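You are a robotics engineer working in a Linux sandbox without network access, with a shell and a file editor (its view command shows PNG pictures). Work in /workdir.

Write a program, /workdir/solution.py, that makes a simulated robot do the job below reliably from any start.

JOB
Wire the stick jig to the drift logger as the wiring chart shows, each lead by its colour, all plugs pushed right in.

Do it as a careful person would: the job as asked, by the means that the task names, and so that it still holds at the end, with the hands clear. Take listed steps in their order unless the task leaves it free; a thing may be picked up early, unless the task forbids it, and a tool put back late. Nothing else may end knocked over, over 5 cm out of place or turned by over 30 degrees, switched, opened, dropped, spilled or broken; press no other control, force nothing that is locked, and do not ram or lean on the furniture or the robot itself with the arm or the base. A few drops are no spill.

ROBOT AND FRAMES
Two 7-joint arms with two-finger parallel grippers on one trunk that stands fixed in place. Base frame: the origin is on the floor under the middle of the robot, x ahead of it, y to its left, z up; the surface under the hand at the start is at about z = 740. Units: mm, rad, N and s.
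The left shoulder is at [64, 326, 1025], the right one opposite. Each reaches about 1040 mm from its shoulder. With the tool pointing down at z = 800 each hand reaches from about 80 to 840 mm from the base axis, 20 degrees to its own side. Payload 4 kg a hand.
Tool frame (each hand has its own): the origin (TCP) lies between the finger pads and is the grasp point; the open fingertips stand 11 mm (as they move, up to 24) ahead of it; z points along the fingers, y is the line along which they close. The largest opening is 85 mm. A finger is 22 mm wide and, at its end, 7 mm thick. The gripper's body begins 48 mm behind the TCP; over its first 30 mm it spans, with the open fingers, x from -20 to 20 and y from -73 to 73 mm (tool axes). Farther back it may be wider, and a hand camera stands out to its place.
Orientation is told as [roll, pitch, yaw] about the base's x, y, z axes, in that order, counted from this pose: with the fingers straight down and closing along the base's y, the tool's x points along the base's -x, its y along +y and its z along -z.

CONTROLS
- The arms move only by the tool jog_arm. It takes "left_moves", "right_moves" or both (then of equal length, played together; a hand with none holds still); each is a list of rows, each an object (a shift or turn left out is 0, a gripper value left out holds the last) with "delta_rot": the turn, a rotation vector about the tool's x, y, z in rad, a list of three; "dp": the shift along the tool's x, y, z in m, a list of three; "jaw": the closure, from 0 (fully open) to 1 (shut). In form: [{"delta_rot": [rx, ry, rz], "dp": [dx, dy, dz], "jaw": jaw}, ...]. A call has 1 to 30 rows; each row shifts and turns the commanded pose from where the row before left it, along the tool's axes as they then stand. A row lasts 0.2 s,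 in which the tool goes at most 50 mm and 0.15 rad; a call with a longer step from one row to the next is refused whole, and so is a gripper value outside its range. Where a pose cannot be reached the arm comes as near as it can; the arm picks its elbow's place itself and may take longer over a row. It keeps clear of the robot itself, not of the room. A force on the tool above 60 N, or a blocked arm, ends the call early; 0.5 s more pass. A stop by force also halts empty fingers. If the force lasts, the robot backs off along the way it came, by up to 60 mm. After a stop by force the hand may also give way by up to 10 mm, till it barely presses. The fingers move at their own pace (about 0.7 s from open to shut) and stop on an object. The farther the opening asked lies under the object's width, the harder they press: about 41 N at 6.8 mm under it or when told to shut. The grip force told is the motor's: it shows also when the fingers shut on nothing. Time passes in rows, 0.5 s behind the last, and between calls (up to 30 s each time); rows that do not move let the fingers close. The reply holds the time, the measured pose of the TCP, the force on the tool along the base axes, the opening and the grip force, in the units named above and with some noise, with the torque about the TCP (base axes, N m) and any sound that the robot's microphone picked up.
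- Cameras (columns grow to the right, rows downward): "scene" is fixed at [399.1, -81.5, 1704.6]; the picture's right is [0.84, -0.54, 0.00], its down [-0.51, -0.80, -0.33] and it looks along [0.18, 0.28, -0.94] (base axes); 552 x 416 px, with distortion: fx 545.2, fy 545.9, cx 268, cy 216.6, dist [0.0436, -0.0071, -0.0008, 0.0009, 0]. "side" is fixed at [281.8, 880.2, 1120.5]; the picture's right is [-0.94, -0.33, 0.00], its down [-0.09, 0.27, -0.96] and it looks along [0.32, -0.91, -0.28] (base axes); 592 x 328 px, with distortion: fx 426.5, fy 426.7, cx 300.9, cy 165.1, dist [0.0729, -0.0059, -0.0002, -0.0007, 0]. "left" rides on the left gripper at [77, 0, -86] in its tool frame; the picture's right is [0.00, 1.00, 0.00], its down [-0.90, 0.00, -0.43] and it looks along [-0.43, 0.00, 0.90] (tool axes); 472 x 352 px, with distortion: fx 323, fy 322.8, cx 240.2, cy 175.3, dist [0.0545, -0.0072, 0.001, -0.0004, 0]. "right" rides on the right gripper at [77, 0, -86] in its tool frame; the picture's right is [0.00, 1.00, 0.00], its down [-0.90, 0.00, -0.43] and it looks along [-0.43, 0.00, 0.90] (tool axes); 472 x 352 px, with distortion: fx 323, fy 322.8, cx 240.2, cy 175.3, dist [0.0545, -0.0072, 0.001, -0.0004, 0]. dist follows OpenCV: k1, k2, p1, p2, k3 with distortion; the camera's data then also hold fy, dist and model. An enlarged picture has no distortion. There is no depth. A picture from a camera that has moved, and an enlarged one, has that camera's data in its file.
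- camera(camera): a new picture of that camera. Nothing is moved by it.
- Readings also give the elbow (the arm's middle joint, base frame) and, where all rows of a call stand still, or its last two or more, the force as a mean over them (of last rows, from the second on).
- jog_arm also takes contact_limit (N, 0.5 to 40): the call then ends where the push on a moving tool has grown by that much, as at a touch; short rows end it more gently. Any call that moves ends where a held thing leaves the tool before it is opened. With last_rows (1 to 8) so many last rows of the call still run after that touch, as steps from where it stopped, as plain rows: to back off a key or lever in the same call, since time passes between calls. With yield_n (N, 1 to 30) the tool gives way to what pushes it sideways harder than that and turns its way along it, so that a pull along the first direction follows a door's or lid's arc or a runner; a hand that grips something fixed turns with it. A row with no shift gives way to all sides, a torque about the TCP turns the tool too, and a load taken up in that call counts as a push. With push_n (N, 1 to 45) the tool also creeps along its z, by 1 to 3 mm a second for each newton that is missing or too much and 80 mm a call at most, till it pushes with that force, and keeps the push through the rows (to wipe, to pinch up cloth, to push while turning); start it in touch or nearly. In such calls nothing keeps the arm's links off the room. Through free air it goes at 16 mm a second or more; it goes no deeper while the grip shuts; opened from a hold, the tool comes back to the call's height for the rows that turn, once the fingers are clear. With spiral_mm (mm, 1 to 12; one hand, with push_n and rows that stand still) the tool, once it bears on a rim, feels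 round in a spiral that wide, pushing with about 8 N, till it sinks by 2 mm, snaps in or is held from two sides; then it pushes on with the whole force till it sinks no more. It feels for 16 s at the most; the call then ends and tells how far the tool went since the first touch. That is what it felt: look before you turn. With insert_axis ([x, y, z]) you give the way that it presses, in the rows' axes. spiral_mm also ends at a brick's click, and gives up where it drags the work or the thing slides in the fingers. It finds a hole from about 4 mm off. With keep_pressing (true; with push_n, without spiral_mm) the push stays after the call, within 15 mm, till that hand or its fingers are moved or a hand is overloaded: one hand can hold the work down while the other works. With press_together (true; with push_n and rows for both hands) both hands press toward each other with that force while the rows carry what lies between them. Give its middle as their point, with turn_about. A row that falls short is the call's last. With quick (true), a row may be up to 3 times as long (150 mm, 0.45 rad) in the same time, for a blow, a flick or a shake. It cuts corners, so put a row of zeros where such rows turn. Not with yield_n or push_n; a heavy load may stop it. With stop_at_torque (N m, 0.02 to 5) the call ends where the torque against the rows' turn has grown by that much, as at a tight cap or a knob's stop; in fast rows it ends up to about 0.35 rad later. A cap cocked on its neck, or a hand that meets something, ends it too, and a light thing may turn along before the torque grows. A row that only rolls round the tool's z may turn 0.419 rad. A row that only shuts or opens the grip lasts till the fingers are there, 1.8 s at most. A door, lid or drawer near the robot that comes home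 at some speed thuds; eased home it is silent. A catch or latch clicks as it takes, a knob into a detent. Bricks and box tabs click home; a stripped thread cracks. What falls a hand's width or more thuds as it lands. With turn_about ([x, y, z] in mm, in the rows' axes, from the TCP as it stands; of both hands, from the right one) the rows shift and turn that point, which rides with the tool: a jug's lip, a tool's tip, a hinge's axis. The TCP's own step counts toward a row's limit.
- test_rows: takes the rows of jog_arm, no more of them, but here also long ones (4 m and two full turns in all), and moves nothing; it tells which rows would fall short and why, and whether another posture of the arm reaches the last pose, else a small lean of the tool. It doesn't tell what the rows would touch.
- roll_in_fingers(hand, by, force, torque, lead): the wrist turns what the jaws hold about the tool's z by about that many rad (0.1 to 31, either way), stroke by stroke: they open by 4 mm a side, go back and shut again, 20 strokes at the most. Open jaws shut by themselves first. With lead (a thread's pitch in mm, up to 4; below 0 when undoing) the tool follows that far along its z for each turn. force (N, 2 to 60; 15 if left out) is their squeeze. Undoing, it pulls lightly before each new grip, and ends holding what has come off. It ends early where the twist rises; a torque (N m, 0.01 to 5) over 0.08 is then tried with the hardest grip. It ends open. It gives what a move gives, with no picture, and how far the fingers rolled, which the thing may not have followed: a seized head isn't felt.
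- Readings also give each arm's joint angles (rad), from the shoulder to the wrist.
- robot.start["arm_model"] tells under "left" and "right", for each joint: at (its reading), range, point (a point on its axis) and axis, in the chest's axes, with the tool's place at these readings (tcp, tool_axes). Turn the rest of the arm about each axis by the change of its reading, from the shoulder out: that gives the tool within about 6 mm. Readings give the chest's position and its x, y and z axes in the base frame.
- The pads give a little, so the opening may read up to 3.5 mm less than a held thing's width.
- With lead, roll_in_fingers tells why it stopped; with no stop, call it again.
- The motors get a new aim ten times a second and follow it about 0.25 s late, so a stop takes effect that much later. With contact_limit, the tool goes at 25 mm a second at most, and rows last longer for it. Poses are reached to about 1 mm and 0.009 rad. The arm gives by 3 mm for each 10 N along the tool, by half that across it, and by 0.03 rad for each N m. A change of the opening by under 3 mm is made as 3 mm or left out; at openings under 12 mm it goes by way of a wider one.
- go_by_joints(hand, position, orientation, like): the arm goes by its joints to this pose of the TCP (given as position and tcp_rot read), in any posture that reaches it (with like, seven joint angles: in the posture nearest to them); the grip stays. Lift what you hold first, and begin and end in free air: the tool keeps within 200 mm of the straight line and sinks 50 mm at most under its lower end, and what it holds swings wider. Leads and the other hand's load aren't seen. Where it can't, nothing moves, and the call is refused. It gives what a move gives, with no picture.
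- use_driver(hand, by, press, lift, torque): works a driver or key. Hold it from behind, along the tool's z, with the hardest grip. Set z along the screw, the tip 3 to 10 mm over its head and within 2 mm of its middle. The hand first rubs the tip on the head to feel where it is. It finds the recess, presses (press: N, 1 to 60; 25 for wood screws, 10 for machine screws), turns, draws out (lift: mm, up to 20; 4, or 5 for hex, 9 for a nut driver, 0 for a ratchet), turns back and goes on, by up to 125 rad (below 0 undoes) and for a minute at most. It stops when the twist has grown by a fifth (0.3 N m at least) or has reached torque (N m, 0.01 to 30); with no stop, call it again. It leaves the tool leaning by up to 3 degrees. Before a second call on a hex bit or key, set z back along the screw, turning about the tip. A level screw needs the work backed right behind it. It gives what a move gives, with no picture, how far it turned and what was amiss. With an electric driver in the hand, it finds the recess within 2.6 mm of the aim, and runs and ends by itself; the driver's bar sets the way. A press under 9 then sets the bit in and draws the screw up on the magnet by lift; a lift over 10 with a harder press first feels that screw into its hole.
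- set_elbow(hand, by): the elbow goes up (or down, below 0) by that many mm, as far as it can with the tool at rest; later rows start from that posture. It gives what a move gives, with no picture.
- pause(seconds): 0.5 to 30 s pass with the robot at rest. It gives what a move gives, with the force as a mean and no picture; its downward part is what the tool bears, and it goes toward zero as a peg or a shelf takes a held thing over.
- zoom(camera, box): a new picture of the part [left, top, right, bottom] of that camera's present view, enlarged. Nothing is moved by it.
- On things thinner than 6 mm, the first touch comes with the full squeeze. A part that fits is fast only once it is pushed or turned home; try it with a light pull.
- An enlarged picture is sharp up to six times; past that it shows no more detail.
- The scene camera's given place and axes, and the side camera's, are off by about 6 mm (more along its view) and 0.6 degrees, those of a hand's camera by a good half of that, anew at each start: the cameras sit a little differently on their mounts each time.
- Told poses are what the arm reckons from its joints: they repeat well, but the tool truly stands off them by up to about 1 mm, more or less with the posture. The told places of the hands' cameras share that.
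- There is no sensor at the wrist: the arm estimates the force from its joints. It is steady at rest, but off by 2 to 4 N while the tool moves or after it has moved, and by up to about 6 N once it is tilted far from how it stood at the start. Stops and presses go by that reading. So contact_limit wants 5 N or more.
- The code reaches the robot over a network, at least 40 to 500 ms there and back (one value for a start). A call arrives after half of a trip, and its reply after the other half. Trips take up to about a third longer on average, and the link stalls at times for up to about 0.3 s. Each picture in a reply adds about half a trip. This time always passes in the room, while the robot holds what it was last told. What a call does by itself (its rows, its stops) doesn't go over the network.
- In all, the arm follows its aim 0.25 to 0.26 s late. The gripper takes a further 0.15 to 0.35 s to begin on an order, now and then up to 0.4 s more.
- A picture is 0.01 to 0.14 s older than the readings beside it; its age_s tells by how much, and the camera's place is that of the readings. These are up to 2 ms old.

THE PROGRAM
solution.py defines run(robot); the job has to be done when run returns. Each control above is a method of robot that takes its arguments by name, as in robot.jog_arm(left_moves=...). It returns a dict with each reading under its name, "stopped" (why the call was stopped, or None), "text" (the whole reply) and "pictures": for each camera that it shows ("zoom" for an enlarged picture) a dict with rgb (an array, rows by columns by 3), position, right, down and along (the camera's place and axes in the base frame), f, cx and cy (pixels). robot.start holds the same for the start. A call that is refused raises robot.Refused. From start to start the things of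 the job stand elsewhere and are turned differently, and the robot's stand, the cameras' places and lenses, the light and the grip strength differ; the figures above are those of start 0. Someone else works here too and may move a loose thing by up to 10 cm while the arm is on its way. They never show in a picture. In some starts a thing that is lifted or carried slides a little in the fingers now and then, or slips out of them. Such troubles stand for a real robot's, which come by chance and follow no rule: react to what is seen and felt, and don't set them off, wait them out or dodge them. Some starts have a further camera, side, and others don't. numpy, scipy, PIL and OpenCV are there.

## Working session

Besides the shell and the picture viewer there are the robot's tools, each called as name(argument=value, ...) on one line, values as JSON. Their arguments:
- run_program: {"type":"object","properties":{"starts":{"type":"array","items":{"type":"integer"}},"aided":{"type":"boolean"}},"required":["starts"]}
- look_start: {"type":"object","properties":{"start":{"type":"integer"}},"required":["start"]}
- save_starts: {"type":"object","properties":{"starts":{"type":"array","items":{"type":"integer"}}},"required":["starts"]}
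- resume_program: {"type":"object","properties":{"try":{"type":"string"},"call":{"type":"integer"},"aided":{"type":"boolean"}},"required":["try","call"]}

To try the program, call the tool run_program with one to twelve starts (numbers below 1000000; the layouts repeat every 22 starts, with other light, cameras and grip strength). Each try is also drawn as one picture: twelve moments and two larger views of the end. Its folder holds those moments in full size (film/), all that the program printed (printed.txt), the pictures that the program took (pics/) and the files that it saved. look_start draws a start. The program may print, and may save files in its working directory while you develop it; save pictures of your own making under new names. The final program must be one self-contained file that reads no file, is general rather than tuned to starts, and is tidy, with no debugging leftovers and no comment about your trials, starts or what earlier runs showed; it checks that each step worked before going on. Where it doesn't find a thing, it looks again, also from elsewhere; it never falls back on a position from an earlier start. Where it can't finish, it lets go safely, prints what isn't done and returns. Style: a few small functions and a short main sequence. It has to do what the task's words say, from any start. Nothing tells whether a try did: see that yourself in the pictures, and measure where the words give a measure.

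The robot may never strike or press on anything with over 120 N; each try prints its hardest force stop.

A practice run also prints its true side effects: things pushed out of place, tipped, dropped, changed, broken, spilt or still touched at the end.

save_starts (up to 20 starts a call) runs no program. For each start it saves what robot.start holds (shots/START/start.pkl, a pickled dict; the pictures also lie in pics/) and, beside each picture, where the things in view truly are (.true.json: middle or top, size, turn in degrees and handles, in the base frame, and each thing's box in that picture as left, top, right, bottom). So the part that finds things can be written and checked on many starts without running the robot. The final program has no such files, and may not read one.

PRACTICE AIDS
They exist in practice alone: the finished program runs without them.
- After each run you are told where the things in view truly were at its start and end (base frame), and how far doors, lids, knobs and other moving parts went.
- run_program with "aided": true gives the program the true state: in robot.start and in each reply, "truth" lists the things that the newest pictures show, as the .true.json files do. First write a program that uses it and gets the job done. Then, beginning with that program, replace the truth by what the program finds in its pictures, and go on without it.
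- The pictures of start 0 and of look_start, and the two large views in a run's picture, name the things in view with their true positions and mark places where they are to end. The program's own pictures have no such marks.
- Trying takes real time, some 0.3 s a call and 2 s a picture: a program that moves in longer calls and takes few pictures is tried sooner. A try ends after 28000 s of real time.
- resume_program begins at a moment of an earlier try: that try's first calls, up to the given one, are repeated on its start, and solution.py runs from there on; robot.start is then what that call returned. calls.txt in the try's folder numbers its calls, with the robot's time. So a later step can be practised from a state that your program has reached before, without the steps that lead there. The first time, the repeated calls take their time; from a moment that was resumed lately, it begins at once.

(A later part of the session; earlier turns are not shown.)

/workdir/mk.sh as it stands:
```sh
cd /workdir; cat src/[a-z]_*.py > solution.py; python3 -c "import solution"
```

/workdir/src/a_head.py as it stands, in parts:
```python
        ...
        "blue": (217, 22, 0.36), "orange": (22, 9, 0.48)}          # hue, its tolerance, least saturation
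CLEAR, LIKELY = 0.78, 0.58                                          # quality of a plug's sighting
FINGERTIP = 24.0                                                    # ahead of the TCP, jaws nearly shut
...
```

```bash
cd /workdir && cat src/d_job.py
```

```text
# ---------------------------------------------------------------- the bench

Grasp = namedtuple("Grasp", "tool opening width")
FIRM_GRIP = frame(-21, pitch=np.radians(-3)) @ frame(z=FINGERTIP - 4.5) @ DOWN      # the tool in the plug's frame


class Bench:
    """What is known of the boxes, and which sockets (box, number) have their plug."""

    def __init__(self, chart):
        self.chart, self.boxes, self.filled, self.slid_back = chart, {}, set(), set()

    def update(self, view, name, doubt=0.0):
        """Looks for a box in a view and tells whether it was seen. A shift smaller than doubt is not believed."""
        seen = find_box(view, name)
        if seen is not None:
            distance, angle = gap(seen, self.boxes.get(name, np.eye(4)))
            if max(distance, angle * BOX_WIDTH / 2) > doubt:
                self.boxes[name] = seen
        return seen is not None

    def socket(self, name, number):
        return self.boxes[name] @ frame(y=(1.5 - number) * SOCKET_PITCH)

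    def overstretch(self, colour, plug):
        """By how much the plug lies too far from the lead's socket in the jig for the cable to be slack."""
        anchor = self.socket("jig", self.chart["jig"].index(colour))
        return max(0, np.linalg.norm(place(anchor, (-37, 0, 0)) - place(plug, (-37, 0, 0))) - SLACK_SPAN)

    def clearance(self, points):
        """Least distance of the points from the boxes and the plugs in them."""
        solids = [(box @ frame(BOX_DEPTH / 2, z=BOX_TOP - BOX_HEIGHT / 2), (BOX_DEPTH / 2, BOX_WIDTH / 2, BOX_HEIGHT / 2))
                  for box in self.boxes.values()]
        solids += [(self.socket(*slot) @ frame(-22), (22, PLUG_RADIUS, PLUG_RADIUS)) for slot in self.filled]
        return min(np.linalg.norm(np.maximum(abs(local(pose, points)) - half, 0), axis=-1).min() for pose, half in solids)

    def is_plugged(self, view, plug):
        """Whether a plug seen in the view is one that sits in a socket."""
        middle = view.pixels(place(plug, (-13, 0, 0)))
        return any(np.linalg.norm(view.pixels(place(self.socket(*slot), (-15, 0, 0))) - middle) < 18 for slot in self.filled)


def calibrate(hand):
    hand.park()
    for ahead in (365, 320):
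        hand.go(frame(ahead, 35 + 265 * hand.side, TABLE + 70, yaw=hand.side * np.pi / 2) @ DOWN, width=85)
        shift = camera_shift(hand.look(), hand.pose, hand.reading("opening"))
        if shift is not None:
            hand.camera_shift = shift
            break
    hand.park()


def study_chart(hand):
    for across in (80, 180, -20):
        chart = read_chart(hand.look_from(frame(560, across, TABLE + 280, pitch=-1.0) @ DOWN))
        if chart:
            return chart
    raise Setback("the wiring chart was not found")


def locate_boxes(hand, bench):
    missing = {"jig", "logger"}
    for ahead, across in itertools.product((540, 460), (70, 180, -40)):
        view = hand.look_from(frame(ahead, across, TABLE + 280, pitch=-0.3) @ DOWN)
        missing = {name for name in missing if not bench.update(view, name)}
        if not missing:
            return
    raise Setback(f"the {missing.pop()} was not found")


def loose_plugs(view, bench, colour):
    """Sightings (quality, pose) of the lead's loose plugs, the best first."""
    return sorted(((quality, plug) for quality, plug in find_plugs(view, colour) if quality > LIKELY
                   and not bench.is_plugged(view, plug) and bench.overstretch(colour, plug) < 80), key=lambda seen: -seen[0])


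def search_plug(hand, other, bench, colour, name):
    """The plug of a lead that is to go into that box, seen from high up. The other hand makes room if need be."""
    middle, seen = (bench.boxes["jig"][1, 3] + bench.boxes["logger"][1, 3]) / 2, []
    for ahead, outward in ((580, 150), (580, 280), (580, 20), (440, 150), (440, 280), (440, 20), (580, -110)):
        view = hand.look_from(frame(ahead, middle + hand.side * outward, TABLE + 240, pitch=0.1, yaw=hand.side * np.pi / 2) @ DOWN)
        bench.update(view, name, doubt=6)
        seen += [(quality, plug) for quality, plug in loose_plugs(view, bench, colour) if name == "logger" or plug[1, 3] > middle - 60]
        plug = max((plug for quality, plug in seen if quality > CLEAR), key=lambda pose: pose[1, 3] * hand.side, default=None)
        if plug is None or (plug[1, 3] - middle) * hand.side < 20:
            other.park()
        if plug is not None:
            return plug
    if not seen:
        raise Setback(f"the {colour} plug was not found")
    return max(seen, key=lambda sighting: sighting[0])[1]


def inspect_plug(hand, bench, colour, plug):
    """Brings the camera close over the plug; gives its pose and that view."""
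    for slant in (0, 0, -1.0, 0.8):
        turn = (hand.side * heading(plug) + np.pi / 2) % (2 * np.pi) - np.pi / 2
        hand.go(frame(*place(plug, (-18, 0, 125)), yaw=np.clip(turn + slant, 0, 3.4) * hand.side) @ DOWN, width=40, within=15)
        view = hand.look()
        seen = loose_plugs(view, bench, colour)
        note('seen', [round(q, 2) for q, _ in seen])
        near = [pose for _, pose in seen if gap(pose, plug)[0] < 30]
        if near:
            note('plug', colour, near[0][:3, 3], np.degrees(heading(near[0])))
            return near[0], view
        plug = next((pose for quality, pose in seen if quality > CLEAR), plug)
    raise Setback(f"the {colour} plug is no longer where it was seen")


# ---------------------------------------------------------------- taking a plug

def finger_outline(opening):
    """Points on the outside of the fingers and their links, in the tool's frame."""
    back = np.arange(-FINGERTIP, 100, 4)
    knots = (-24, -17, -13, 13, 18, 64, 82, 100)
    wide = np.interp(back, knots, (13, 13, 20, 22, 38, 63, 52, 38)) + (opening - 12) / 2
    deep = np.interp(back, knots, (11, 11, 11, 11, 14, 18, 20, 20))
    return np.concatenate([np.c_[x * deep, y * wide, -back] for x in (-1, 0, 1) for y in (-1, 1)])


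def beside(pose, along, inner, outer):
    """Points on the table to both sides of a lying plug or cable."""
    across = np.arange(inner, outer + 0.1)
    points = place(pose, lattice(np.arange(*along, 1.5), np.r_[across, -across], [0]))
    return points * (1, 1, 0) + (TABLE + CABLE_RADIUS) * UP


def within_reach(hand, pose):
    return not -1.9 < hand.side * heading(pose) < -0.15


def firm_grasp(hand, view, bench, plug):
    """The grasp by which a plug can be pushed in, if there is room for it."""
    leads = view.leads()
    for opening in (24, 19):
        tool = plug @ FIRM_GRIP
        free = not (view.sample(leads, beside(plug, (-35, 1), 9.5, opening / 2 + 8)) > 0.5).any()
        if free and within_reach(hand, plug) and bench.clearance(place(tool, finger_outline(opening))) > 3:
            return Grasp(tool, opening, 2 * PLUG_RADIUS)
    return None


def makeshift_grasps(hand, view, bench, colour, plug):
    """Grasps that will do to move a plug out of a tight place, the better ones first."""
    leads, others, rated = view.leads(), view.leads(colour), []
    bodies = [(plug @ frame(along), PLUG_RADIUS) for along in (-13, -20, -6)]
    cables = [(pose, CABLE_RADIUS) for pose in trace_cable(view, colour, plug)[1:]]
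    styles = [(body, lean, 0.0) for lean in np.radians([0, 8, -8, 14, -14, 20, -20]) for body in bodies]
    styles += [(cable, 0.0, 0.0) for cable in cables] + [(body, 0.0, 4.0) for body in bodies]
    for (pose, radius), lean, lift in styles:
        pose, opening = pose if within_reach(hand, pose) else pose @ frame(yaw=np.pi), 2 * radius + 9
        reach = (radius - 0.4 - lift - (radius + 7) * abs(np.sin(lean))) / np.cos(lean)
        tool = pose @ frame(roll=lean) @ frame(z=FINGERTIP - reach) @ DOWN
        ground = beside(pose, (-12, 12.1), radius + 3.5, opening / 2 + 8)
        taken = view.thick(others, ground) if lift else view.sample(leads, ground) > 0.5
        if bench.clearance(place(tool, finger_outline(opening))) > 3:
            rated.append((taken.sum(), Grasp(tool, opening, 2 * radius)))
    return [grasp for _, grasp in sorted(rated, key=lambda entry: entry[0])]


def close_on(hand, grasp):
    """Comes down along the fingers and shuts them; checks by the opening what they hold."""
    hand.go(grasp.tool @ frame(z=-75), width=grasp.opening)
    hand.go(grasp.tool @ frame(z=-30), 15, within=2)
    hand.tare()
    hand.head_for(grasp.tool, 4, contact_limit=8)
    note('down', local(grasp.tool, hand.pose[:3, 3]))
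    if gap(hand.pose, grasp.tool)[0] > 3:
        raise Setback("something is in the way of the fingers")
    if not -3.5 < hand.open_to(0) - grasp.width < 1.5:
        raise Setback(f"the fingers shut to {hand.reading('opening')} mm")


def lift_out(hand, box):
    """Lifts what the hand has taken a little. A cable may lie pinched under the box's corner: it is drawn out slantwise."""
    x, y, _ = local(box @ frame(y=hand.side * BOX_WIDTH / 2), hand.pose[:3, 3]) * (1, hand.side, 1)
    hand.go(hand.pose @ frame(z=-16), 10)
    if y > 0 and -x < min(50, 0.55 * y):
        reach = np.hypot(x, y) + 30
        shift = box[:3, :3] @ (-0.6 * reach - x, hand.side * (0.8 * reach - y), 10)
        note('draw', shift)
        hand.go(frame(*shift) @ hand.pose, 12)


def lay_down(hand, tool, opening):
    """Lets go of what the hand holds, just over the table."""
    hand.go(frame(z=16) @ tool, 12)
    hand.head_for(frame(z=2) @ tool, 4, contact_limit=8)
    hand.open_to(opening)
    hand.head_for(hand.pose @ frame(z=-70), 20)


def free_spot(hand, view, bench, colour, plug):
    """A pose near the plug's with room round it, rather toward the lead's middle than away from it."""
    others, best, least = view.leads(colour), None, np.inf
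    outward = hand.side * np.pi / 2
    turn = outward + np.clip((heading(plug) - outward + np.pi) % (2 * np.pi) - np.pi, -0.4, 0.4)
    for x, y in lattice(np.arange(-150, 61, 4), np.arange(-40, 41, 10)):
        spot = frame(*(plug[:3, 3] + (x, y, 0)), yaw=turn)
        crowd = np.nan_to_num(view.sample(others, beside(spot, (-45, 10), 0, 25)), nan=0.1).mean()
        tight = max(0, 12 - bench.clearance(place(spot @ FIRM_GRIP, finger_outline(24))))
        tight += max(0, 20 - bench.clearance((spot[:3, 3] + plug[:3, 3]) / 2 + 28 * UP))
        behind = max(0, *(local(box, spot[:3, 3])[0] + 50 for box in bench.boxes.values()))
        cost = 2500 * crowd + 20 * tight + 3 * behind + 8 * bench.overstretch(colour, spot) + np.hypot(x, y) + max(0, y * hand.side)
        if cost < least:
            best, least = spot, cost
    return best


def slide_back(hand, bench, name, number):
    """Slides the box back from a plug that lies too close before it. Behind the box there is room for that once."""
    if name in bench.slid_back:
        raise Setback("there is no room for the fingers")
    box, across = bench.boxes[name], hand.side * max(15, hand.side * (1.5 - number) * SOCKET_PITCH)
    tool = box @ frame(-15, across, -15, pitch=-0.2) @ frame(z=FINGERTIP) @ DOWN
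    hand.go(tool @ frame(z=-80), width=0)
    hand.go(tool @ frame(z=-25), 15, within=2)
    if hand.head_for(tool, 4, contact_limit=8):
        raise Setback("something is in the way of the fingers")
    bench.slid_back.add(name)
    hand.nudge(21 * box[:3, 0], 2, contact_limit=20)
    note('slide', hand.reading('force'))
    hand.go(tool @ frame(z=-80), 15)


def move_clear(hand, view, bench, name, number, plug, attempt):
    """Moves a plug to where it can be taken firmly, or makes room to do so."""
    colour = bench.chart[name][number]
    grasps = makeshift_grasps(hand, view, bench, colour, plug)
    if not grasps:
        slide_back(hand, bench, name, number)
        return
    grasp, spot = grasps[attempt % len(grasps)], free_spot(hand, view, bench, colour, plug)
    note('relocate', colour, (spot[:2, 3] - plug[:2, 3]).round(), local(plug, grasp.tool[:3, 3]).round())
    close_on(hand, grasp)
    lift_out(hand, bench.boxes[name])
    lay_down(hand, spot @ np.linalg.inv(plug) @ grasp.tool, grasp.opening)


# ---------------------------------------------------------------- plugging in

def pressing_pose(hand, box, across, lean=0.73):
    """The shut fingers' edge on the front of the box's top, the hand leaning well out of the other's way."""
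    slant = frame(yaw=np.radians(-55) * hand.side) @ frame(pitch=-lean) @ frame(yaw=-hand.side * np.pi / 2)
    return box @ frame(20, across, BOX_TOP) @ slant @ DOWN @ frame(0, 7 * hand.side, -FINGERTIP)


def pressing_way(hand):
    """Down and a little toward the shoulder: the arm gives that way, so the box is pressed and not shoved."""
    toward = (np.array([64, 328 * hand.side, 0]) - hand.pose[:3, 3]) * (1, 1, 0)
    way = 0.33 * toward / np.linalg.norm(toward) - UP
    return way / np.linalg.norm(way)


def stand_by(hand, bench, name):
    goal = frame(-100, 0, 140) @ pressing_pose(hand, bench.boxes[name], 280 * hand.side, 0.35)
    if gap(hand.pose, goal)[0] > 30:
        hand.go(goal, width=0, within=20)


def hold_down(hand, bench, name, number):
    """Presses on the box about in line with the socket."""
    stand_by(hand, bench, name)
    hand.go(frame(15, 0, 100) @ pressing_pose(hand, bench.boxes[name], 60 * hand.side))
    if not bench.update(hand.look(), name, doubt=5):
        raise Setback(f"the {name} is no longer where it was seen")
    pose = pressing_pose(hand, bench.socket(name, number), hand.side * SOCKET_PITCH / 2)
    hand.go(frame(z=60) @ pose)
    hand.go(frame(z=4) @ pose, 15)
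    hand.tare()
    stopped = hand.jog([{}] * 6, push_n=HOLD_FORCE, keep_pressing=True, insert_axis=(pressing_way(hand) @ pose[:3, :3]).tolist())
    note('hold', hand.reading("force") - hand.idle_force, hand.pose[:3, 3] - pose[:3, 3])
    if stopped or abs(hand.pose[2, 3] - pose[2, 3]) > 6:
        raise Setback(f"the {name} could not be held down")


def let_box_go(hand, bench, name):
    if hand.pose[2, 3] < TABLE + BOX_HEIGHT + 30:
        hand.nudge(-60 * pressing_way(hand), 8)
    hand.rise(BOX_HEIGHT + 90)
    stand_by(hand, bench, name)


def leaning(hand, socket, depth, lean=0.73):
    """The tool's pose with the held plug's front that deep before the socket, leaning away from the other hand."""
    return socket @ frame(depth, roll=-lean * hand.side) @ FIRM_GRIP


def pin_depth(hand, socket):
    return PIN + local(socket, (hand.pose @ np.linalg.inv(FIRM_GRIP))[:3, 3])[0]


def enter(hand, socket):
    """Lines the pin up with the socket and leads it in; gives the socket's pose, bettered by a close look."""
    hand.go(leaning(hand, socket, -PIN - 8), 10, within=1.5)
    ring = find_socket(hand.look_between_fingers(), socket)
    if hand.reading("opening") < 9:
        raise Setback("the plug slid in the fingers")
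    if ring is not None:
        socket = frame(*(ring - socket)[:3, 3] / 2) @ socket
    hand.go(leaning(hand, socket, -PIN - 5), 4, within=1.2)
    hand.tare()
    hand.nudge(13.5 * socket[:3, 0], 1.5, contact_limit=9)
    note('depth', pin_depth(hand, socket), hand.reading('force') - hand.idle_force)
    for width in (4, 7):
        if pin_depth(hand, socket) < ENTERED:
            hand.jog([{}] * 3, push_n=10, spiral_mm=width, insert_axis=(socket[:3, 0] @ hand.pose[:3, :3]).tolist())
            note('spiral', pin_depth(hand, socket), local(socket, (hand.pose @ np.linalg.inv(FIRM_GRIP))[:3, 3]))
    return socket


def push_home(hand, socket):
    """Pushes the plug in till it snaps home, and lets go of it. A plug that binds is gripped anew, deeper and farther back."""
    for extra in (0, 3, 8):
        if extra:
            hand.open_to(17)
            hand.nudge(3 * hand.pose[:3, 2] - 2 * socket[:3, 0])
            hand.open_to(0)
        hand.bear((PUSH_FORCE + extra) * socket[:3, 0], until="snap")
        hand.bear(np.zeros(3))
        note('home', hand.heard, local(socket, (hand.pose @ np.linalg.inv(FIRM_GRIP))[:3, 3]))
        if "snap" in hand.heard:
            break
        if not extra and pin_depth(hand, socket) < ENTERED:
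            raise Setback("the pin missed the socket")
    hand.open_to(22)
    hand.head_for(hand.pose @ frame(z=-70), 15)
    return "snap" in hand.heard


def plug_gaps(hand, bench, name):
    """Seen from above, how far the plug in each socket stands off the box; None where the right one is lacking."""
    for _ in range(2):
        box, gaps = bench.boxes[name], []
        view = hand.look_from(box @ frame(-12, -5 * hand.side, 140, yaw=hand.side * np.pi / 2) @ DOWN)
        if not bench.update(view, name):
            locate_boxes(hand, bench)
        if gap(box, bench.boxes[name])[0] < 20:
            break
    for number, colour in enumerate(bench.chart[name]):
        socket, image = bench.socket(name, number), view.lead(colour)
        plug, pairs = fit_plug(view, image, np.array([*socket[:2, 3], heading(socket)]), socket[2, 3], (5.0, 3.0, 1.5, 0.8))
        x, y, _ = local(socket, plug[:3, 3])
        if view.contrast(image, pairs) > 0.3: note('gap', name, number, -x, y, view.contrast(image, pairs), np.degrees(gap(plug, socket)[1]))
        gaps.append(-x if view.contrast(image, pairs) > 0.42 and abs(y) < 5 and -x < PIN - 2 else None)
    return gaps


def plug_in(worker, holder, bench, name, number, plug, view, grasp):
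    """Brings a loose plug into its socket; tells whether it was heard to snap home."""
    colour = bench.chart[name][number]
    close_on(worker, grasp)
    try:
        lift_out(worker, bench.boxes[name])
        worker.go(frame(z=TABLE + 85 - worker.pose[2, 3]) @ worker.pose, 15)
        worker.go(frame(z=35) @ leaning(worker, bench.socket(name, number), -70, 0.3), 20)
        hold_down(holder, bench, name, number)
        worker.go(frame(z=10) @ leaning(worker, bench.socket(name, number), -35), 15)
        snapped = push_home(worker, enter(worker, bench.socket(name, number)))
    except Setback as e:
        note('trouble', e)
        if worker.pose[2, 3] < TABLE + 60:
            worker.nudge(-30 * bench.boxes[name][:3, 0])
        let_box_go(holder, bench, name)
        if worker.reading("opening") > 6:
            tool = free_spot(worker, view, bench, colour, plug) @ FIRM_GRIP
            worker.rise(85)
            worker.go(frame(z=60) @ tool, 20)
            lay_down(worker, tool, grasp.opening)
        raise
    let_box_go(holder, bench, name)
    return snapped


def push_again(worker, holder, bench, name, number, short):
    """Takes hold of a plug that sits short in its socket and pushes it right in."""
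    try:
        worker.go(frame(-40, 0, 90) @ leaning(worker, bench.socket(name, number), -short, 0.3), width=20)
        hold_down(holder, bench, name, number)
        socket = bench.socket(name, number)
        tool = leaning(worker, socket, -short) @ frame(z=3)
        close_on(worker, Grasp(tool, 20, 2 * PLUG_RADIUS))
        return push_home(worker, socket)
    finally:
        let_box_go(holder, bench, name)


def connect(worker, holder, bench, name, number, short):
    """Works on one socket till its plug is right in; short is the gap of a plug that already sits in it."""
    colour, trouble = bench.chart[name][number], "it does not go home"
    for attempt in range(12):
        snapped = False
        try:
            if short is None:
                plug, view = inspect_plug(worker, bench, colour, search_plug(worker, holder, bench, colour, name))
                grasp = firm_grasp(worker, view, bench, plug)
                if grasp is None:
                    move_clear(worker, view, bench, name, number, plug, attempt)
                else:
                    snapped = plug_in(worker, holder, bench, name, number, plug, view, grasp)
            else:
                snapped = push_again(worker, holder, bench, name, number, short)
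        except Setback as setback:
            note('SETBACK', setback)
            trouble = setback
            worker.open_to(max(22, worker.reading("opening")))
            worker.rise(170)
        short = plug_gaps(worker, bench, name)[number]
        if short is not None and short < (SEATED if snapped else SEATED / 2):
            bench.filled.add((name, number))
            return
    raise Setback(f"the {colour} plug is not right in the {name} ({trouble})")


def wire_box(worker, holder, bench, name):
    """Fills the sockets that lack their plug, from the holder's side on; tells whether there were none."""
    gaps = plug_gaps(worker, bench, name)
    lacking = [number for number in range(4)[::-worker.side] if gaps[number] is None or gaps[number] > SEATED]
    bench.filled = (bench.filled | {(name, number) for number in range(4)}) - {(name, number) for number in lacking}
    for number in lacking:
        connect(worker, holder, bench, name, number, gaps[number])
    holder.park()
    worker.park()
    return not lacking


def run(robot):
    left, right = Hand(robot, "left"), Hand(robot, "right")
    try:
        for hand in (right, left):
            calibrate(hand)
        bench = Bench(study_chart(left))
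        locate_boxes(left, bench)
        left.park()
        for _ in range(4):
            if all([wire_box(left, right, bench, "jig"), wire_box(right, left, bench, "logger")]):
                break
        else:
            raise Setback("the plugs do not stay in their sockets")
        print("All four leads are wired as the chart shows.")
    except (Setback, robot.Refused) as setback:
        print(f"Not done: {setback}.")
    for hand in (left, right):
        hand.park()
```

```bash
cd /workdir && sed -i 's/^CLEAR, LIKELY = 0.78, 0.58 /CLEAR, LIKELY = 0.84, 0.58 /' src/a_head.py && sh mk.sh && grep -n "CLEAR, LIKELY" solution.py && cat st2.py tr.py
```

```text
23:CLEAR, LIKELY = 0.84, 0.58                                          # quality of a plug's sighting
import glob,re,sys,numpy as np
np.set_printoptions(precision=1,suppress=True,linewidth=200)
for f in sorted(glob.glob(f'runs/{sys.argv[1]}*/notes.txt')):
    out=[];cur=''
    for l in open(f):
        w=l.split()
        if len(w)<2: continue
        v=lambda: np.array(re.search(r'\[(.*?)\]',l).group(1).split(),float)
        if w[1]=='depth': cur='%.0f'%float(w[2])
        if w[1]=='spiral': cur+='s%.0f'%float(w[2])
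        if w[1]=='home':
            if 'snap' in l: out.append(cur+'(%.0f,%.0f)'%tuple(v()[1:])); cur=''
            else: cur+='R'
        if w[1]=='relocate': out.append('mv')
        if w[1]=='slide': out.append('SLIDE')
        if w[1]=='SETBACK': out.append('!')
    print(f[5:-10],' '.join(out))
from dev import *
import sys
# box and plug truth over time
prev={}
for i,n,k,r,last in walk(sys.argv[1]):
    for t in r.get('truth',[]):
        if t['name'] in('stick jig','drift logger'):
            v=np.r_[t['centre'],(t['yaw']+90+90)%180-90]
            if t['name'] not in prev or abs(v-prev[t['name']]).max()>1.5: print(i+1,t['name'],v); prev[t['name']]=v
```

run_program(starts=[105,127,149,125,72,74,76,90,102,106], aided=true)

```text
start 105: the program ran to its end; ended at 542 s after 372 calls; force stops 0; side effects: none; picture: runs/024_start105/film.png
truly, at the start (base frame, mm): yellow lead middle [531.0, 109.0, 742.0]; yellow plug middle [540.0, 298.0, 746.0], turned 177.0 degrees; yellow plug middle [522.0, -81.0, 746.0], turned 177.0 degrees; blue lead middle [598.0, 19.0, 742.0]; blue plug middle [614.0, 208.0, 746.0], turned 175.0 degrees; blue plug middle [582.0, -170.0, 746.0], turned 175.0 degrees; green lead middle [506.0, 30.0, 742.0]; green plug middle [494.0, 219.0, 746.0], turned -176.0 degrees; green plug middle [521.0, -159.0, 746.0], turned -176.0 degrees; red lead middle [701.0, -52.0, 742.0]; red plug middle [654.0, 132.0, 746.0], turned -165.0 degrees; red plug middle [749.0, -235.0, 746.0], turned -166.0 degrees; button pad middle [517.0, 377.0, 755.0], turned -90.0 degrees; lock ring middle [542.0, -271.0, 773.0], turned -90.0 degrees; menu key strip middle [577.0, 404.0, 754.0], turned -90.0 degrees; direction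 pad middle [517.0, 431.0, 754.0], turned -90.0 degrees
truly, at the end (base frame, mm): yellow lead middle [588.0, 130.0, 758.0]; yellow plug middle [689.0, 215.0, 774.0], turned 90.0 degrees; yellow plug middle [669.0, 18.0, 774.0], turned -106.0 degrees; blue lead middle [594.0, 128.0, 757.0]; blue plug middle [689.0, 184.0, 774.0], turned 90.0 degrees; blue plug middle [690.0, 76.0, 774.0], turned -108.0 degrees; green lead middle [579.0, 90.0, 760.0]; green plug middle [689.0, 153.0, 774.0], turned 90.0 degrees; green plug middle [658.0, -12.0, 774.0], turned -107.0 degrees; red lead middle [655.0, 45.0, 762.0]; red plug middle [689.0, 122.0, 774.0], turned 89.0 degrees; red plug middle [679.0, 47.0, 774.0], turned 70.0 degrees; lock ring middle [542.0, -271.0, 773.0], turned -90.0 degrees; button pad middle [517.0, 377.0, 755.0], turned -90.0 degrees; direction pad middle [517.0, 431.0, 754.0], turned -90.0 degrees; handheld middle [530.0, -355.0, 760.0], turned -90.0 degrees
All four leads are wired as the chart shows.
372 calls;

start 127: the program ran to its end; ended at 609 s after 383 calls; force stops 0; side effects: none; picture: runs/024_start127/film.png
truly, at the start (base frame, mm): yellow lead middle [531.0, 108.0, 742.0]; yellow plug middle [541.0, 298.0, 746.0], turned 177.0 degrees; yellow plug middle [522.0, -81.0, 746.0], turned 177.0 degrees; blue lead middle [598.0, 19.0, 742.0]; blue plug middle [614.0, 208.0, 746.0], turned 175.0 degrees; blue plug middle [582.0, -170.0, 746.0], turned 175.0 degrees; green lead middle [506.0, 30.0, 742.0]; green plug middle [494.0, 219.0, 746.0], turned -176.0 degrees; green plug middle [521.0, -159.0, 746.0], turned -176.0 degrees; red lead middle [701.0, -52.0, 742.0]; red plug middle [654.0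, 132.0, 746.0], turned -165.0 degrees; red plug middle [749.0, -235.0, 746.0], turned -166.0 degrees; button pad middle [517.0, 377.0, 755.0], turned -90.0 degrees; direction pad middle [517.0, 431.0, 754.0], turned -90.0 degrees; menu key strip middle [577.0, 404.0, 754.0], turned -90.0 degrees; lock ring middle [542.0, -271.0, 773.0], turned -90.0 degrees
truly, at the end (base frame, mm): yellow lead middle [588.0, 131.0, 758.0]; yellow plug middle [689.0, 215.0, 774.0], turned 90.0 degrees; yellow plug middle [669.0, 17.0, 774.0], turned -109.0 degrees; blue lead middle [597.0, 117.0, 757.0]; blue plug middle [690.0, 184.0, 774.0], turned 90.0 degrees; blue plug middle [690.0, 76.0, 774.0], turned -102.0 degrees; green lead middle [579.0, 90.0, 759.0]; green plug middle [690.0, 153.0, 774.0], turned 90.0 degrees; green plug middle [658.0, -12.0, 774.0], turned -109.0 degrees; red lead middle [658.0, 39.0, 760.0]; red plug middle [690.0, 122.0, 774.0], turned 90.0 degrees; red plug middle [679.0, 46.0, 774.0], turned -110.0 degrees; lock ring middle [542.0, -271.0, 773.0], turned -90.0 degrees; button pad middle [517.0, 377.0, 755.0], turned -90.0 degrees; direction pad middle [517.0, 431.0, 754.0], turned -90.0 degrees; handheld middle [530.0, -355.0, 760.0], turned -90.0 degrees
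All four leads are wired as the chart shows.
383 calls;

start 149: the program ran to its end; ended at 584 s after 407 calls; force stops 0; side effects: none; picture: runs/024_start149/film.png
truly, at the start (base frame, mm): yellow lead middle [531.0, 109.0, 742.0]; yellow plug middle [540.0, 298.0, 746.0], turned 177.0 degrees; yellow plug middle [522.0, -81.0, 746.0], turned 177.0 degrees; blue lead middle [598.0, 19.0, 742.0]; blue plug middle [614.0, 208.0, 746.0], turned 175.0 degrees; blue plug middle [582.0, -170.0, 746.0], turned 175.0 degrees; green lead middle [506.0, 30.0, 742.0]; green plug middle [494.0, 219.0, 746.0], turned -176.0 degrees; green plug middle [521.0, -159.0, 746.0], turned -176.0 degrees; red lead middle [701.0, -52.0, 742.0]; red plug middle [654.0, 132.0, 746.0], turned -165.0 degrees; red plug middle [749.0, -235.0, 746.0], turned -166.0 degrees; button pad middle [517.0, 377.0, 755.0], turned -90.0 degrees; direction pad middle [517.0, 431.0, 754.0], turned -90.0 degrees; menu key strip middle [577.0, 404.0, 754.0], turned -90.0 degrees; lock ring middle [542.0, -271.0, 773.0], turned -90.0 degrees
truly, at the end (base frame, mm): yellow lead middle [589.0, 131.0, 757.0]; yellow plug middle [689.0, 215.0, 774.0], turned 90.0 degrees; yellow plug middle [668.0, 18.0, 774.0], turned -110.0 degrees; blue lead middle [597.0, 115.0, 756.0]; blue plug middle [689.0, 184.0, 774.0], turned 90.0 degrees; blue plug middle [690.0, 76.0, 774.0], turned -109.0 degrees; green lead middle [580.0, 90.0, 758.0]; green plug middle [690.0, 153.0, 774.0], turned 90.0 degrees; green plug middle [658.0, -12.0, 774.0], turned -106.0 degrees; red lead middle [658.0, 39.0, 760.0]; red plug middle [689.0, 122.0, 774.0], turned 90.0 degrees; red plug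 middle [679.0, 47.0, 774.0], turned -109.0 degrees; lock ring middle [542.0, -271.0, 773.0], turned -90.0 degrees; button pad middle [517.0, 377.0, 755.0], turned -90.0 degrees; direction pad middle [517.0, 431.0, 754.0], turned -90.0 degrees; handheld middle [530.0, -355.0, 760.0], turned -90.0 degrees
All four leads are wired as the chart shows.
407 calls;

start 125: the program ran to its end; ended at 567 s after 391 calls; force stops 0; side effects: none; picture: runs/024_start125/film.png
truly, at the start (base frame, mm): yellow lead middle [534.0, 146.0, 742.0]; yellow plug middle [540.0, 335.0, 746.0], turned 178.0 degrees; yellow plug middle [529.0, -44.0, 746.0], turned 178.0 degrees; blue lead middle [657.0, 160.0, 742.0]; blue plug middle [681.0, 348.0, 746.0], turned 171.0 degrees; blue plug middle [622.0, -25.0, 746.0], turned 169.0 degrees; green lead middle [499.0, 58.0, 742.0]; green plug middle [497.0, 247.0, 746.0], turned -179.0 degrees; green plug middle [503.0, -132.0, 746.0], turned -179.0 degrees; red lead middle [640.0, 162.0, 743.0]; red plug middle [605.0, 348.0, 746.0], turned -171.0 degrees; red plug middle [666.0, -25.0, 746.0], turned -180.0 degrees; lock ring middle [542.0, -221.0, 773.0], turned -90.0 degrees; button pad middle [517.0, 427.0, 755.0], turned -90.0 degrees; handheld middle [530.0, -305.0, 760.0], turned -90.0 degrees; direction pad middle [517.0, 481.0, 754.0], turned -90.0 degrees
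truly, at the end (base frame, mm): yellow lead middle [589.0, 148.0, 763.0]; yellow plug middle [658.0, 267.0, 774.0], turned 96.0 degrees; yellow plug middle [689.0, 37.0, 774.0], turned -89.0 degrees; blue lead middle [578.0, 155.0, 758.0]; blue plug middle [660.0, 237.0, 774.0], turned 95.0 degrees; blue plug middle [689.0, 99.0, 774.0], turned 89.0 degrees; green lead middle [585.0, 102.0, 760.0]; green plug middle [664.0, 206.0, 774.0], turned 96.0 degrees; green plug middle [689.0, 6.0, 774.0], turned -85.0 degrees; red lead middle [581.0, 112.0, 756.0]; red plug middle [667.0, 175.0, 774.0], turned 96.0 degrees; red plug middle [689.0, 68.0, 774.0], turned -86.0 degrees; lock ring middle [542.0, -221.0, 773.0], turned -90.0 degrees; handheld middle [530.0, -305.0, 760.0], turned -90.0 degrees; button pad middle [517.0, 427.0, 755.0], turned -90.0 degrees; lock ring middle [542.0, -389.0, 773.0], turned -90.0 degrees
All four leads are wired as the chart shows.
391 calls; 181 fingers shut to 0.0 mm; 199 fingers shut to 0.0 mm

start 72: the program ran to its end; ended at 550 s after 365 calls; force stops 0; side effects: none; picture: runs/024_start72/film.png
truly, at the start (base frame, mm): yellow lead middle [531.0, 10.0, 742.0]; yellow plug middle [533.0, 199.0, 746.0], turned 180.0 degrees; yellow plug middle [531.0, -179.0, 746.0], turned 180.0 degrees; blue lead middle [680.0, 4.0, 742.0]; blue plug middle [709.0, 191.0, 746.0], turned 171.0 degrees; blue plug middle [649.0, -183.0, 746.0], turned 171.0 degrees; green lead middle [518.0, -57.0, 742.0]; green plug middle [511.0, 133.0, 746.0], turned -178.0 degrees; green plug middle [527.0, -246.0, 746.0], turned -178.0 degrees; red lead middle [583.0, 17.0, 742.0]; red plug middle [605.0, 206.0, 746.0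], turned 174.0 degrees; red plug middle [563.0, -171.0, 746.0], turned 174.0 degrees; lock ring middle [542.0, -371.0, 773.0], turned -90.0 degrees; handheld middle [530.0, -455.0, 760.0], turned -90.0 degrees; new stick middle [655.0, -343.0, 762.0], turned -90.0 degrees; button pad middle [517.0, 277.0, 755.0], turned -90.0 degrees
truly, at the end (base frame, mm): yellow lead middle [604.0, 3.0, 763.0]; yellow plug middle [690.0, 115.0, 774.0], turned 90.0 degrees; yellow plug middle [690.0, -113.0, 774.0], turned 90.0 degrees; blue lead middle [593.0, 14.0, 757.0]; blue plug middle [690.0, 84.0, 774.0], turned 89.0 degrees; blue plug middle [690.0, -51.0, 774.0], turned 89.0 degrees; green lead middle [598.0, -43.0, 762.0]; green plug middle [690.0, 53.0, 774.0], turned 90.0 degrees; green plug middle [690.0, -144.0, 774.0], turned 90.0 degrees; red lead middle [592.0, -36.0, 756.0]; red plug middle [690.0, 22.0, 774.0], turned 90.0 degrees; red plug middle [690.0, -82.0, 774.0], turned 49.0 degrees; lock ring middle [542.0, -371.0, 773.0], turned -90.0 degrees; direction pad middle [517.0, 331.0, 754.0], turned -90.0 degrees; lower shell middle [530.0, 480.0, 758.0], turned -90.0 degrees; button pad middle [517.0, 277.0, 755.0], turned -90.0 degrees
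All four leads are wired as the chart shows.
365 calls;

start 74: the program ran to its end; ended at 620 s after 334 calls; force stops 0; side effects: none; picture: runs/024_start74/film.png
truly, at the start (base frame, mm): yellow lead middle [532.0, 52.0, 742.0]; yellow plug middle [523.0, 242.0, 746.0], turned -177.0 degrees; yellow plug middle [542.0, -137.0, 746.0], turned -177.0 degrees; blue lead middle [628.0, 32.0, 743.0]; blue plug middle [637.0, 221.0, 746.0], turned 177.0 degrees; blue plug middle [618.0, -157.0, 746.0], turned 177.0 degrees; green lead middle [495.0, 32.0, 742.0]; green plug middle [493.0, 222.0, 746.0], turned -179.0 degrees; green plug middle [499.0, -157.0, 746.0], turned -179.0 degrees; red lead middle [623.0, 24.0, 742.0]; red plug middle [595.0, 212.0, 746.0], turned -171.0 degrees; red plug middle [652.0, -163.0, 746.0], turned -171.0 degrees; button pad middle [517.0, 327.0, 755.0], turned -90.0 degrees; menu key strip middle [577.0, 354.0, 754.0], turned -90.0 degrees; direction pad middle [517.0, 381.0, 754.0], turned -90.0 degrees; plug-in stick module middle [639.0, 327.0, 756.0], turned -90.0 degrees
truly, at the end (base frame, mm): yellow lead middle [601.0, 51.0, 763.0]; yellow plug middle [685.0, 161.0, 774.0], turned 89.0 degrees; yellow plug middle [690.0, -63.0, 774.0], turned 86.0 degrees; blue lead middle [593.0, 56.0, 757.0]; blue plug middle [684.0, 130.0, 774.0], turned 89.0 degrees; blue plug middle [690.0, -1.0, 774.0], turned -89.0 degrees; green lead middle [594.0, 6.0, 762.0]; green plug middle [684.0, 99.0, 774.0], turned 89.0 degrees; green plug middle [690.0, -94.0, 774.0], turned -85.0 degrees; red lead middle [590.0, 13.0, 757.0]; red plug middle [683.0, 68.0, 774.0], turned 89.0 degrees; red plug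 middle [690.0, -32.0, 774.0], turned -89.0 degrees; lock ring middle [542.0, -321.0, 773.0], turned -90.0 degrees; direction pad middle [517.0, 381.0, 754.0], turned -90.0 degrees; button pad middle [517.0, 327.0, 755.0], turned -90.0 degrees; handheld middle [530.0, -405.0, 760.0], turned -90.0 degrees
All four leads are wired as the chart shows.
334 calls;

start 76: the program ran to its end; ended at 518 s after 340 calls; force stops 0; side effects: none; picture: runs/024_start76/film.png
truly, at the start (base frame, mm): yellow lead middle [527.0, -35.0, 742.0]; yellow plug middle [547.0, 153.0, 746.0], turned 174.0 degrees; yellow plug middle [510.0, -224.0, 746.0], turned 174.0 degrees; blue lead middle [660.0, 24.0, 742.0]; blue plug middle [631.0, 211.0, 746.0], turned -171.0 degrees; blue plug middle [688.0, -164.0, 746.0], turned -171.0 degrees; green lead middle [482.0, 11.0, 742.0]; green plug middle [490.0, 201.0, 746.0], turned 178.0 degrees; green plug middle [476.0, -178.0, 746.0], turned 178.0 degrees; red lead middle [617.0, 6.0, 742.0]; red plug middle [593.0, 194.0, 746.0], turned -172.0 degrees; red plug middle [643.0, -182.0, 746.0], turned -172.0 degrees; lock ring middle [542.0, -321.0, 773.0], turned -90.0 degrees; button pad middle [517.0, 327.0, 755.0], turned -90.0 degrees; direction pad middle [517.0, 381.0, 754.0], turned -90.0 degrees; menu key strip middle [577.0, 354.0, 754.0], turned -90.0 degrees
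truly, at the end (base frame, mm): yellow lead middle [597.0, 42.0, 763.0]; yellow plug middle [677.0, 162.0, 774.0], turned 91.0 degrees; yellow plug middle [690.0, -63.0, 774.0], turned 85.0 degrees; blue lead middle [589.0, 50.0, 757.0]; blue plug middle [678.0, 131.0, 774.0], turned 90.0 degrees; blue plug middle [690.0, -1.0, 774.0], turned -89.0 degrees; green lead middle [592.0, 4.0, 761.0]; green plug middle [678.0, 100.0, 774.0], turned 91.0 degrees; green plug middle [690.0, -94.0, 774.0], turned -90.0 degrees; red lead middle [596.0, 5.0, 761.0]; red plug middle [678.0, 69.0, 774.0], turned 90.0 degrees; red plug middle [690.0, -32.0, 774.0], turned -85.0 degrees; lock ring middle [542.0, -321.0, 773.0], turned -90.0 degrees; direction pad middle [517.0, 381.0, 754.0], turned -90.0 degrees; button pad middle [517.0, 327.0, 755.0], turned -90.0 degrees; handheld middle [530.0, -405.0, 760.0], turned -90.0 degrees
All four leads are wired as the chart shows.
340 calls;

start 90: the program ran to its end; ended at 482 s after 325 calls; force stops 0; side effects: none; picture: runs/024_start90/film.png
truly, at the start (base frame, mm): yellow lead middle [536.0, -34.0, 742.0]; yellow plug middle [535.0, 156.0, 746.0], turned -179.0 degrees; yellow plug middle [538.0, -223.0, 746.0], turned -179.0 degrees; blue lead middle [658.0, -75.0, 742.0]; blue plug middle [639.0, 114.0, 746.0], turned -175.0 degrees; blue plug middle [675.0, -263.0, 746.0], turned -175.0 degrees; green lead middle [488.0, -10.0, 742.0]; green plug middle [475.0, 179.0, 746.0], turned -176.0 degrees; green plug middle [503.0, -199.0, 746.0], turned -176.0 degrees; red lead middle [588.0, -72.0, 742.0]; red plug middle [579.0, 117.0, 746.0], turned -177.0 degrees; red plug middle [598.0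, -261.0, 746.0], turned -177.0 degrees; lock ring middle [542.0, -371.0, 773.0], turned -90.0 degrees; new stick middle [655.0, -343.0, 762.0], turned -90.0 degrees; button pad middle [517.0, 277.0, 755.0], turned -90.0 degrees; handheld middle [530.0, -455.0, 760.0], turned -90.0 degrees
truly, at the end (base frame, mm): yellow lead middle [592.0, -11.0, 764.0]; yellow plug middle [664.0, 112.0, 774.0], turned 88.0 degrees; yellow plug middle [690.0, -113.0, 774.0], turned 90.0 degrees; blue lead middle [582.0, -1.0, 756.0]; blue plug middle [663.0, 81.0, 774.0], turned 88.0 degrees; blue plug middle [689.0, -52.0, 774.0], turned 89.0 degrees; green lead middle [585.0, -47.0, 760.0]; green plug middle [663.0, 50.0, 774.0], turned 88.0 degrees; green plug middle [689.0, -144.0, 774.0], turned -77.0 degrees; red lead middle [590.0, -49.0, 762.0]; red plug middle [662.0, 19.0, 774.0], turned 88.0 degrees; red plug middle [690.0, -83.0, 774.0], turned -86.0 degrees; lock ring middle [542.0, -371.0, 773.0], turned -90.0 degrees; direction pad middle [517.0, 331.0, 754.0], turned -90.0 degrees; button pad middle [517.0, 277.0, 755.0], turned -90.0 degrees; menu key strip middle [577.0, 304.0, 754.0], turned -90.0 degrees
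All four leads are wired as the chart shows.
325 calls;

start 102: the program ran to its end; ended at 553 s after 351 calls; force stops 0; side effects: none; picture: runs/024_start102/film.png
truly, at the start (base frame, mm): yellow lead middle [546.0, 64.0, 742.0]; yellow plug middle [554.0, 253.0, 746.0], turned 178.0 degrees; yellow plug middle [540.0, -125.0, 746.0], turned 178.0 degrees; blue lead middle [665.0, 93.0, 742.0]; blue plug middle [641.0, 281.0, 746.0], turned -173.0 degrees; blue plug middle [687.0, -95.0, 746.0], turned -173.0 degrees; green lead middle [485.0, 107.0, 742.0]; green plug middle [485.0, 297.0, 746.0], turned -180.0 degrees; green plug middle [487.0, -82.0, 746.0], turned -180.0 degrees; red lead middle [577.0, 134.0, 742.0]; red plug middle [580.0, 324.0, 746.0], turned 179.0 degrees; red plug middle [575.0, -55.0, 746.0], turned 179.0 degrees; button pad middle [517.0, 427.0, 755.0], turned -90.0 degrees; menu key strip middle [577.0, 454.0, 754.0], turned -90.0 degrees; direction pad middle [517.0, 481.0, 754.0], turned -90.0 degrees; plug-in stick module middle [639.0, 427.0, 756.0], turned -90.0 degrees
truly, at the end (base frame, mm): yellow lead middle [606.0, 150.0, 763.0]; yellow plug middle [689.0, 272.0, 774.0], turned 90.0 degrees; yellow plug middle [690.0, 37.0, 774.0], turned -88.0 degrees; blue lead middle [596.0, 155.0, 756.0]; blue plug middle [689.0, 241.0, 774.0], turned 89.0 degrees; blue plug middle [689.0, 99.0, 774.0], turned -84.0 degrees; green lead middle [599.0, 111.0, 762.0]; green plug middle [689.0, 210.0, 774.0], turned 89.0 degrees; green plug middle [689.0, 6.0, 774.0], turned 102.0 degrees; red lead middle [600.0, 118.0, 761.0]; red plug middle [689.0, 179.0, 774.0], turned 89.0 degrees; red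 plug middle [689.0, 68.0, 774.0], turned -84.0 degrees; lock ring middle [542.0, -221.0, 773.0], turned -90.0 degrees; handheld middle [530.0, -305.0, 760.0], turned -90.0 degrees; button pad middle [517.0, 427.0, 755.0], turned -90.0 degrees; lock ring middle [542.0, -389.0, 773.0], turned -90.0 degrees
All four leads are wired as the chart shows.
351 calls;

start 106: the program ran to its end; ended at 464 s after 320 calls; force stops 0; side effects: none; picture: runs/024_start106/film.png
truly, at the start (base frame, mm): yellow lead middle [531.0, 39.0, 742.0]; yellow plug middle [522.0, 228.0, 746.0], turned -177.0 degrees; yellow plug middle [541.0, -151.0, 746.0], turned -177.0 degrees; blue lead middle [651.0, 65.0, 742.0]; blue plug middle [684.0, 252.0, 746.0], turned 170.0 degrees; blue plug middle [618.0, -121.0, 746.0], turned 170.0 degrees; green lead middle [480.0, 49.0, 742.0]; green plug middle [483.0, 238.0, 746.0], turned 179.0 degrees; green plug middle [479.0, -141.0, 746.0], turned 179.0 degrees; red lead middle [564.0, -31.0, 742.0]; red plug middle [556.0, 159.0, 746.0], turned -177.0 degrees; red plug middle [573.0, -220.0, 746.0], turned -177.0 degrees; button pad middle [517.0, 327.0, 755.0], turned -90.0 degrees; direction pad middle [517.0, 381.0, 754.0], turned -90.0 degrees; lock ring middle [542.0, -321.0, 773.0], turned -90.0 degrees; menu key strip middle [577.0, 354.0, 754.0], turned -90.0 degrees
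truly, at the end (base frame, mm): yellow lead middle [598.0, 45.0, 763.0]; yellow plug middle [676.0, 172.0, 774.0], turned 96.0 degrees; yellow plug middle [690.0, -63.0, 774.0], turned 80.0 degrees; blue lead middle [589.0, 62.0, 757.0]; blue plug middle [679.0, 141.0, 774.0], turned 95.0 degrees; blue plug middle [690.0, -1.0, 774.0], turned 90.0 degrees; green lead middle [595.0, 6.0, 762.0]; green plug middle [682.0, 110.0, 774.0], turned 96.0 degrees; green plug middle [690.0, -95.0, 774.0], turned -91.0 degrees; red lead middle [598.0, 12.0, 761.0]; red plug middle [685.0, 79.0, 774.0], turned 95.0 degrees; red plug middle [689.0, -33.0, 774.0], turned -88.0 degrees; lock ring middle [542.0, -321.0, 773.0], turned -90.0 degrees; direction pad middle [517.0, 381.0, 754.0], turned -90.0 degrees; button pad middle [517.0, 327.0, 755.0], turned -90.0 degrees; handheld middle [530.0, -405.0, 760.0], turned -90.0 degrees
All four leads are wired as the chart shows.
320 calls;
```

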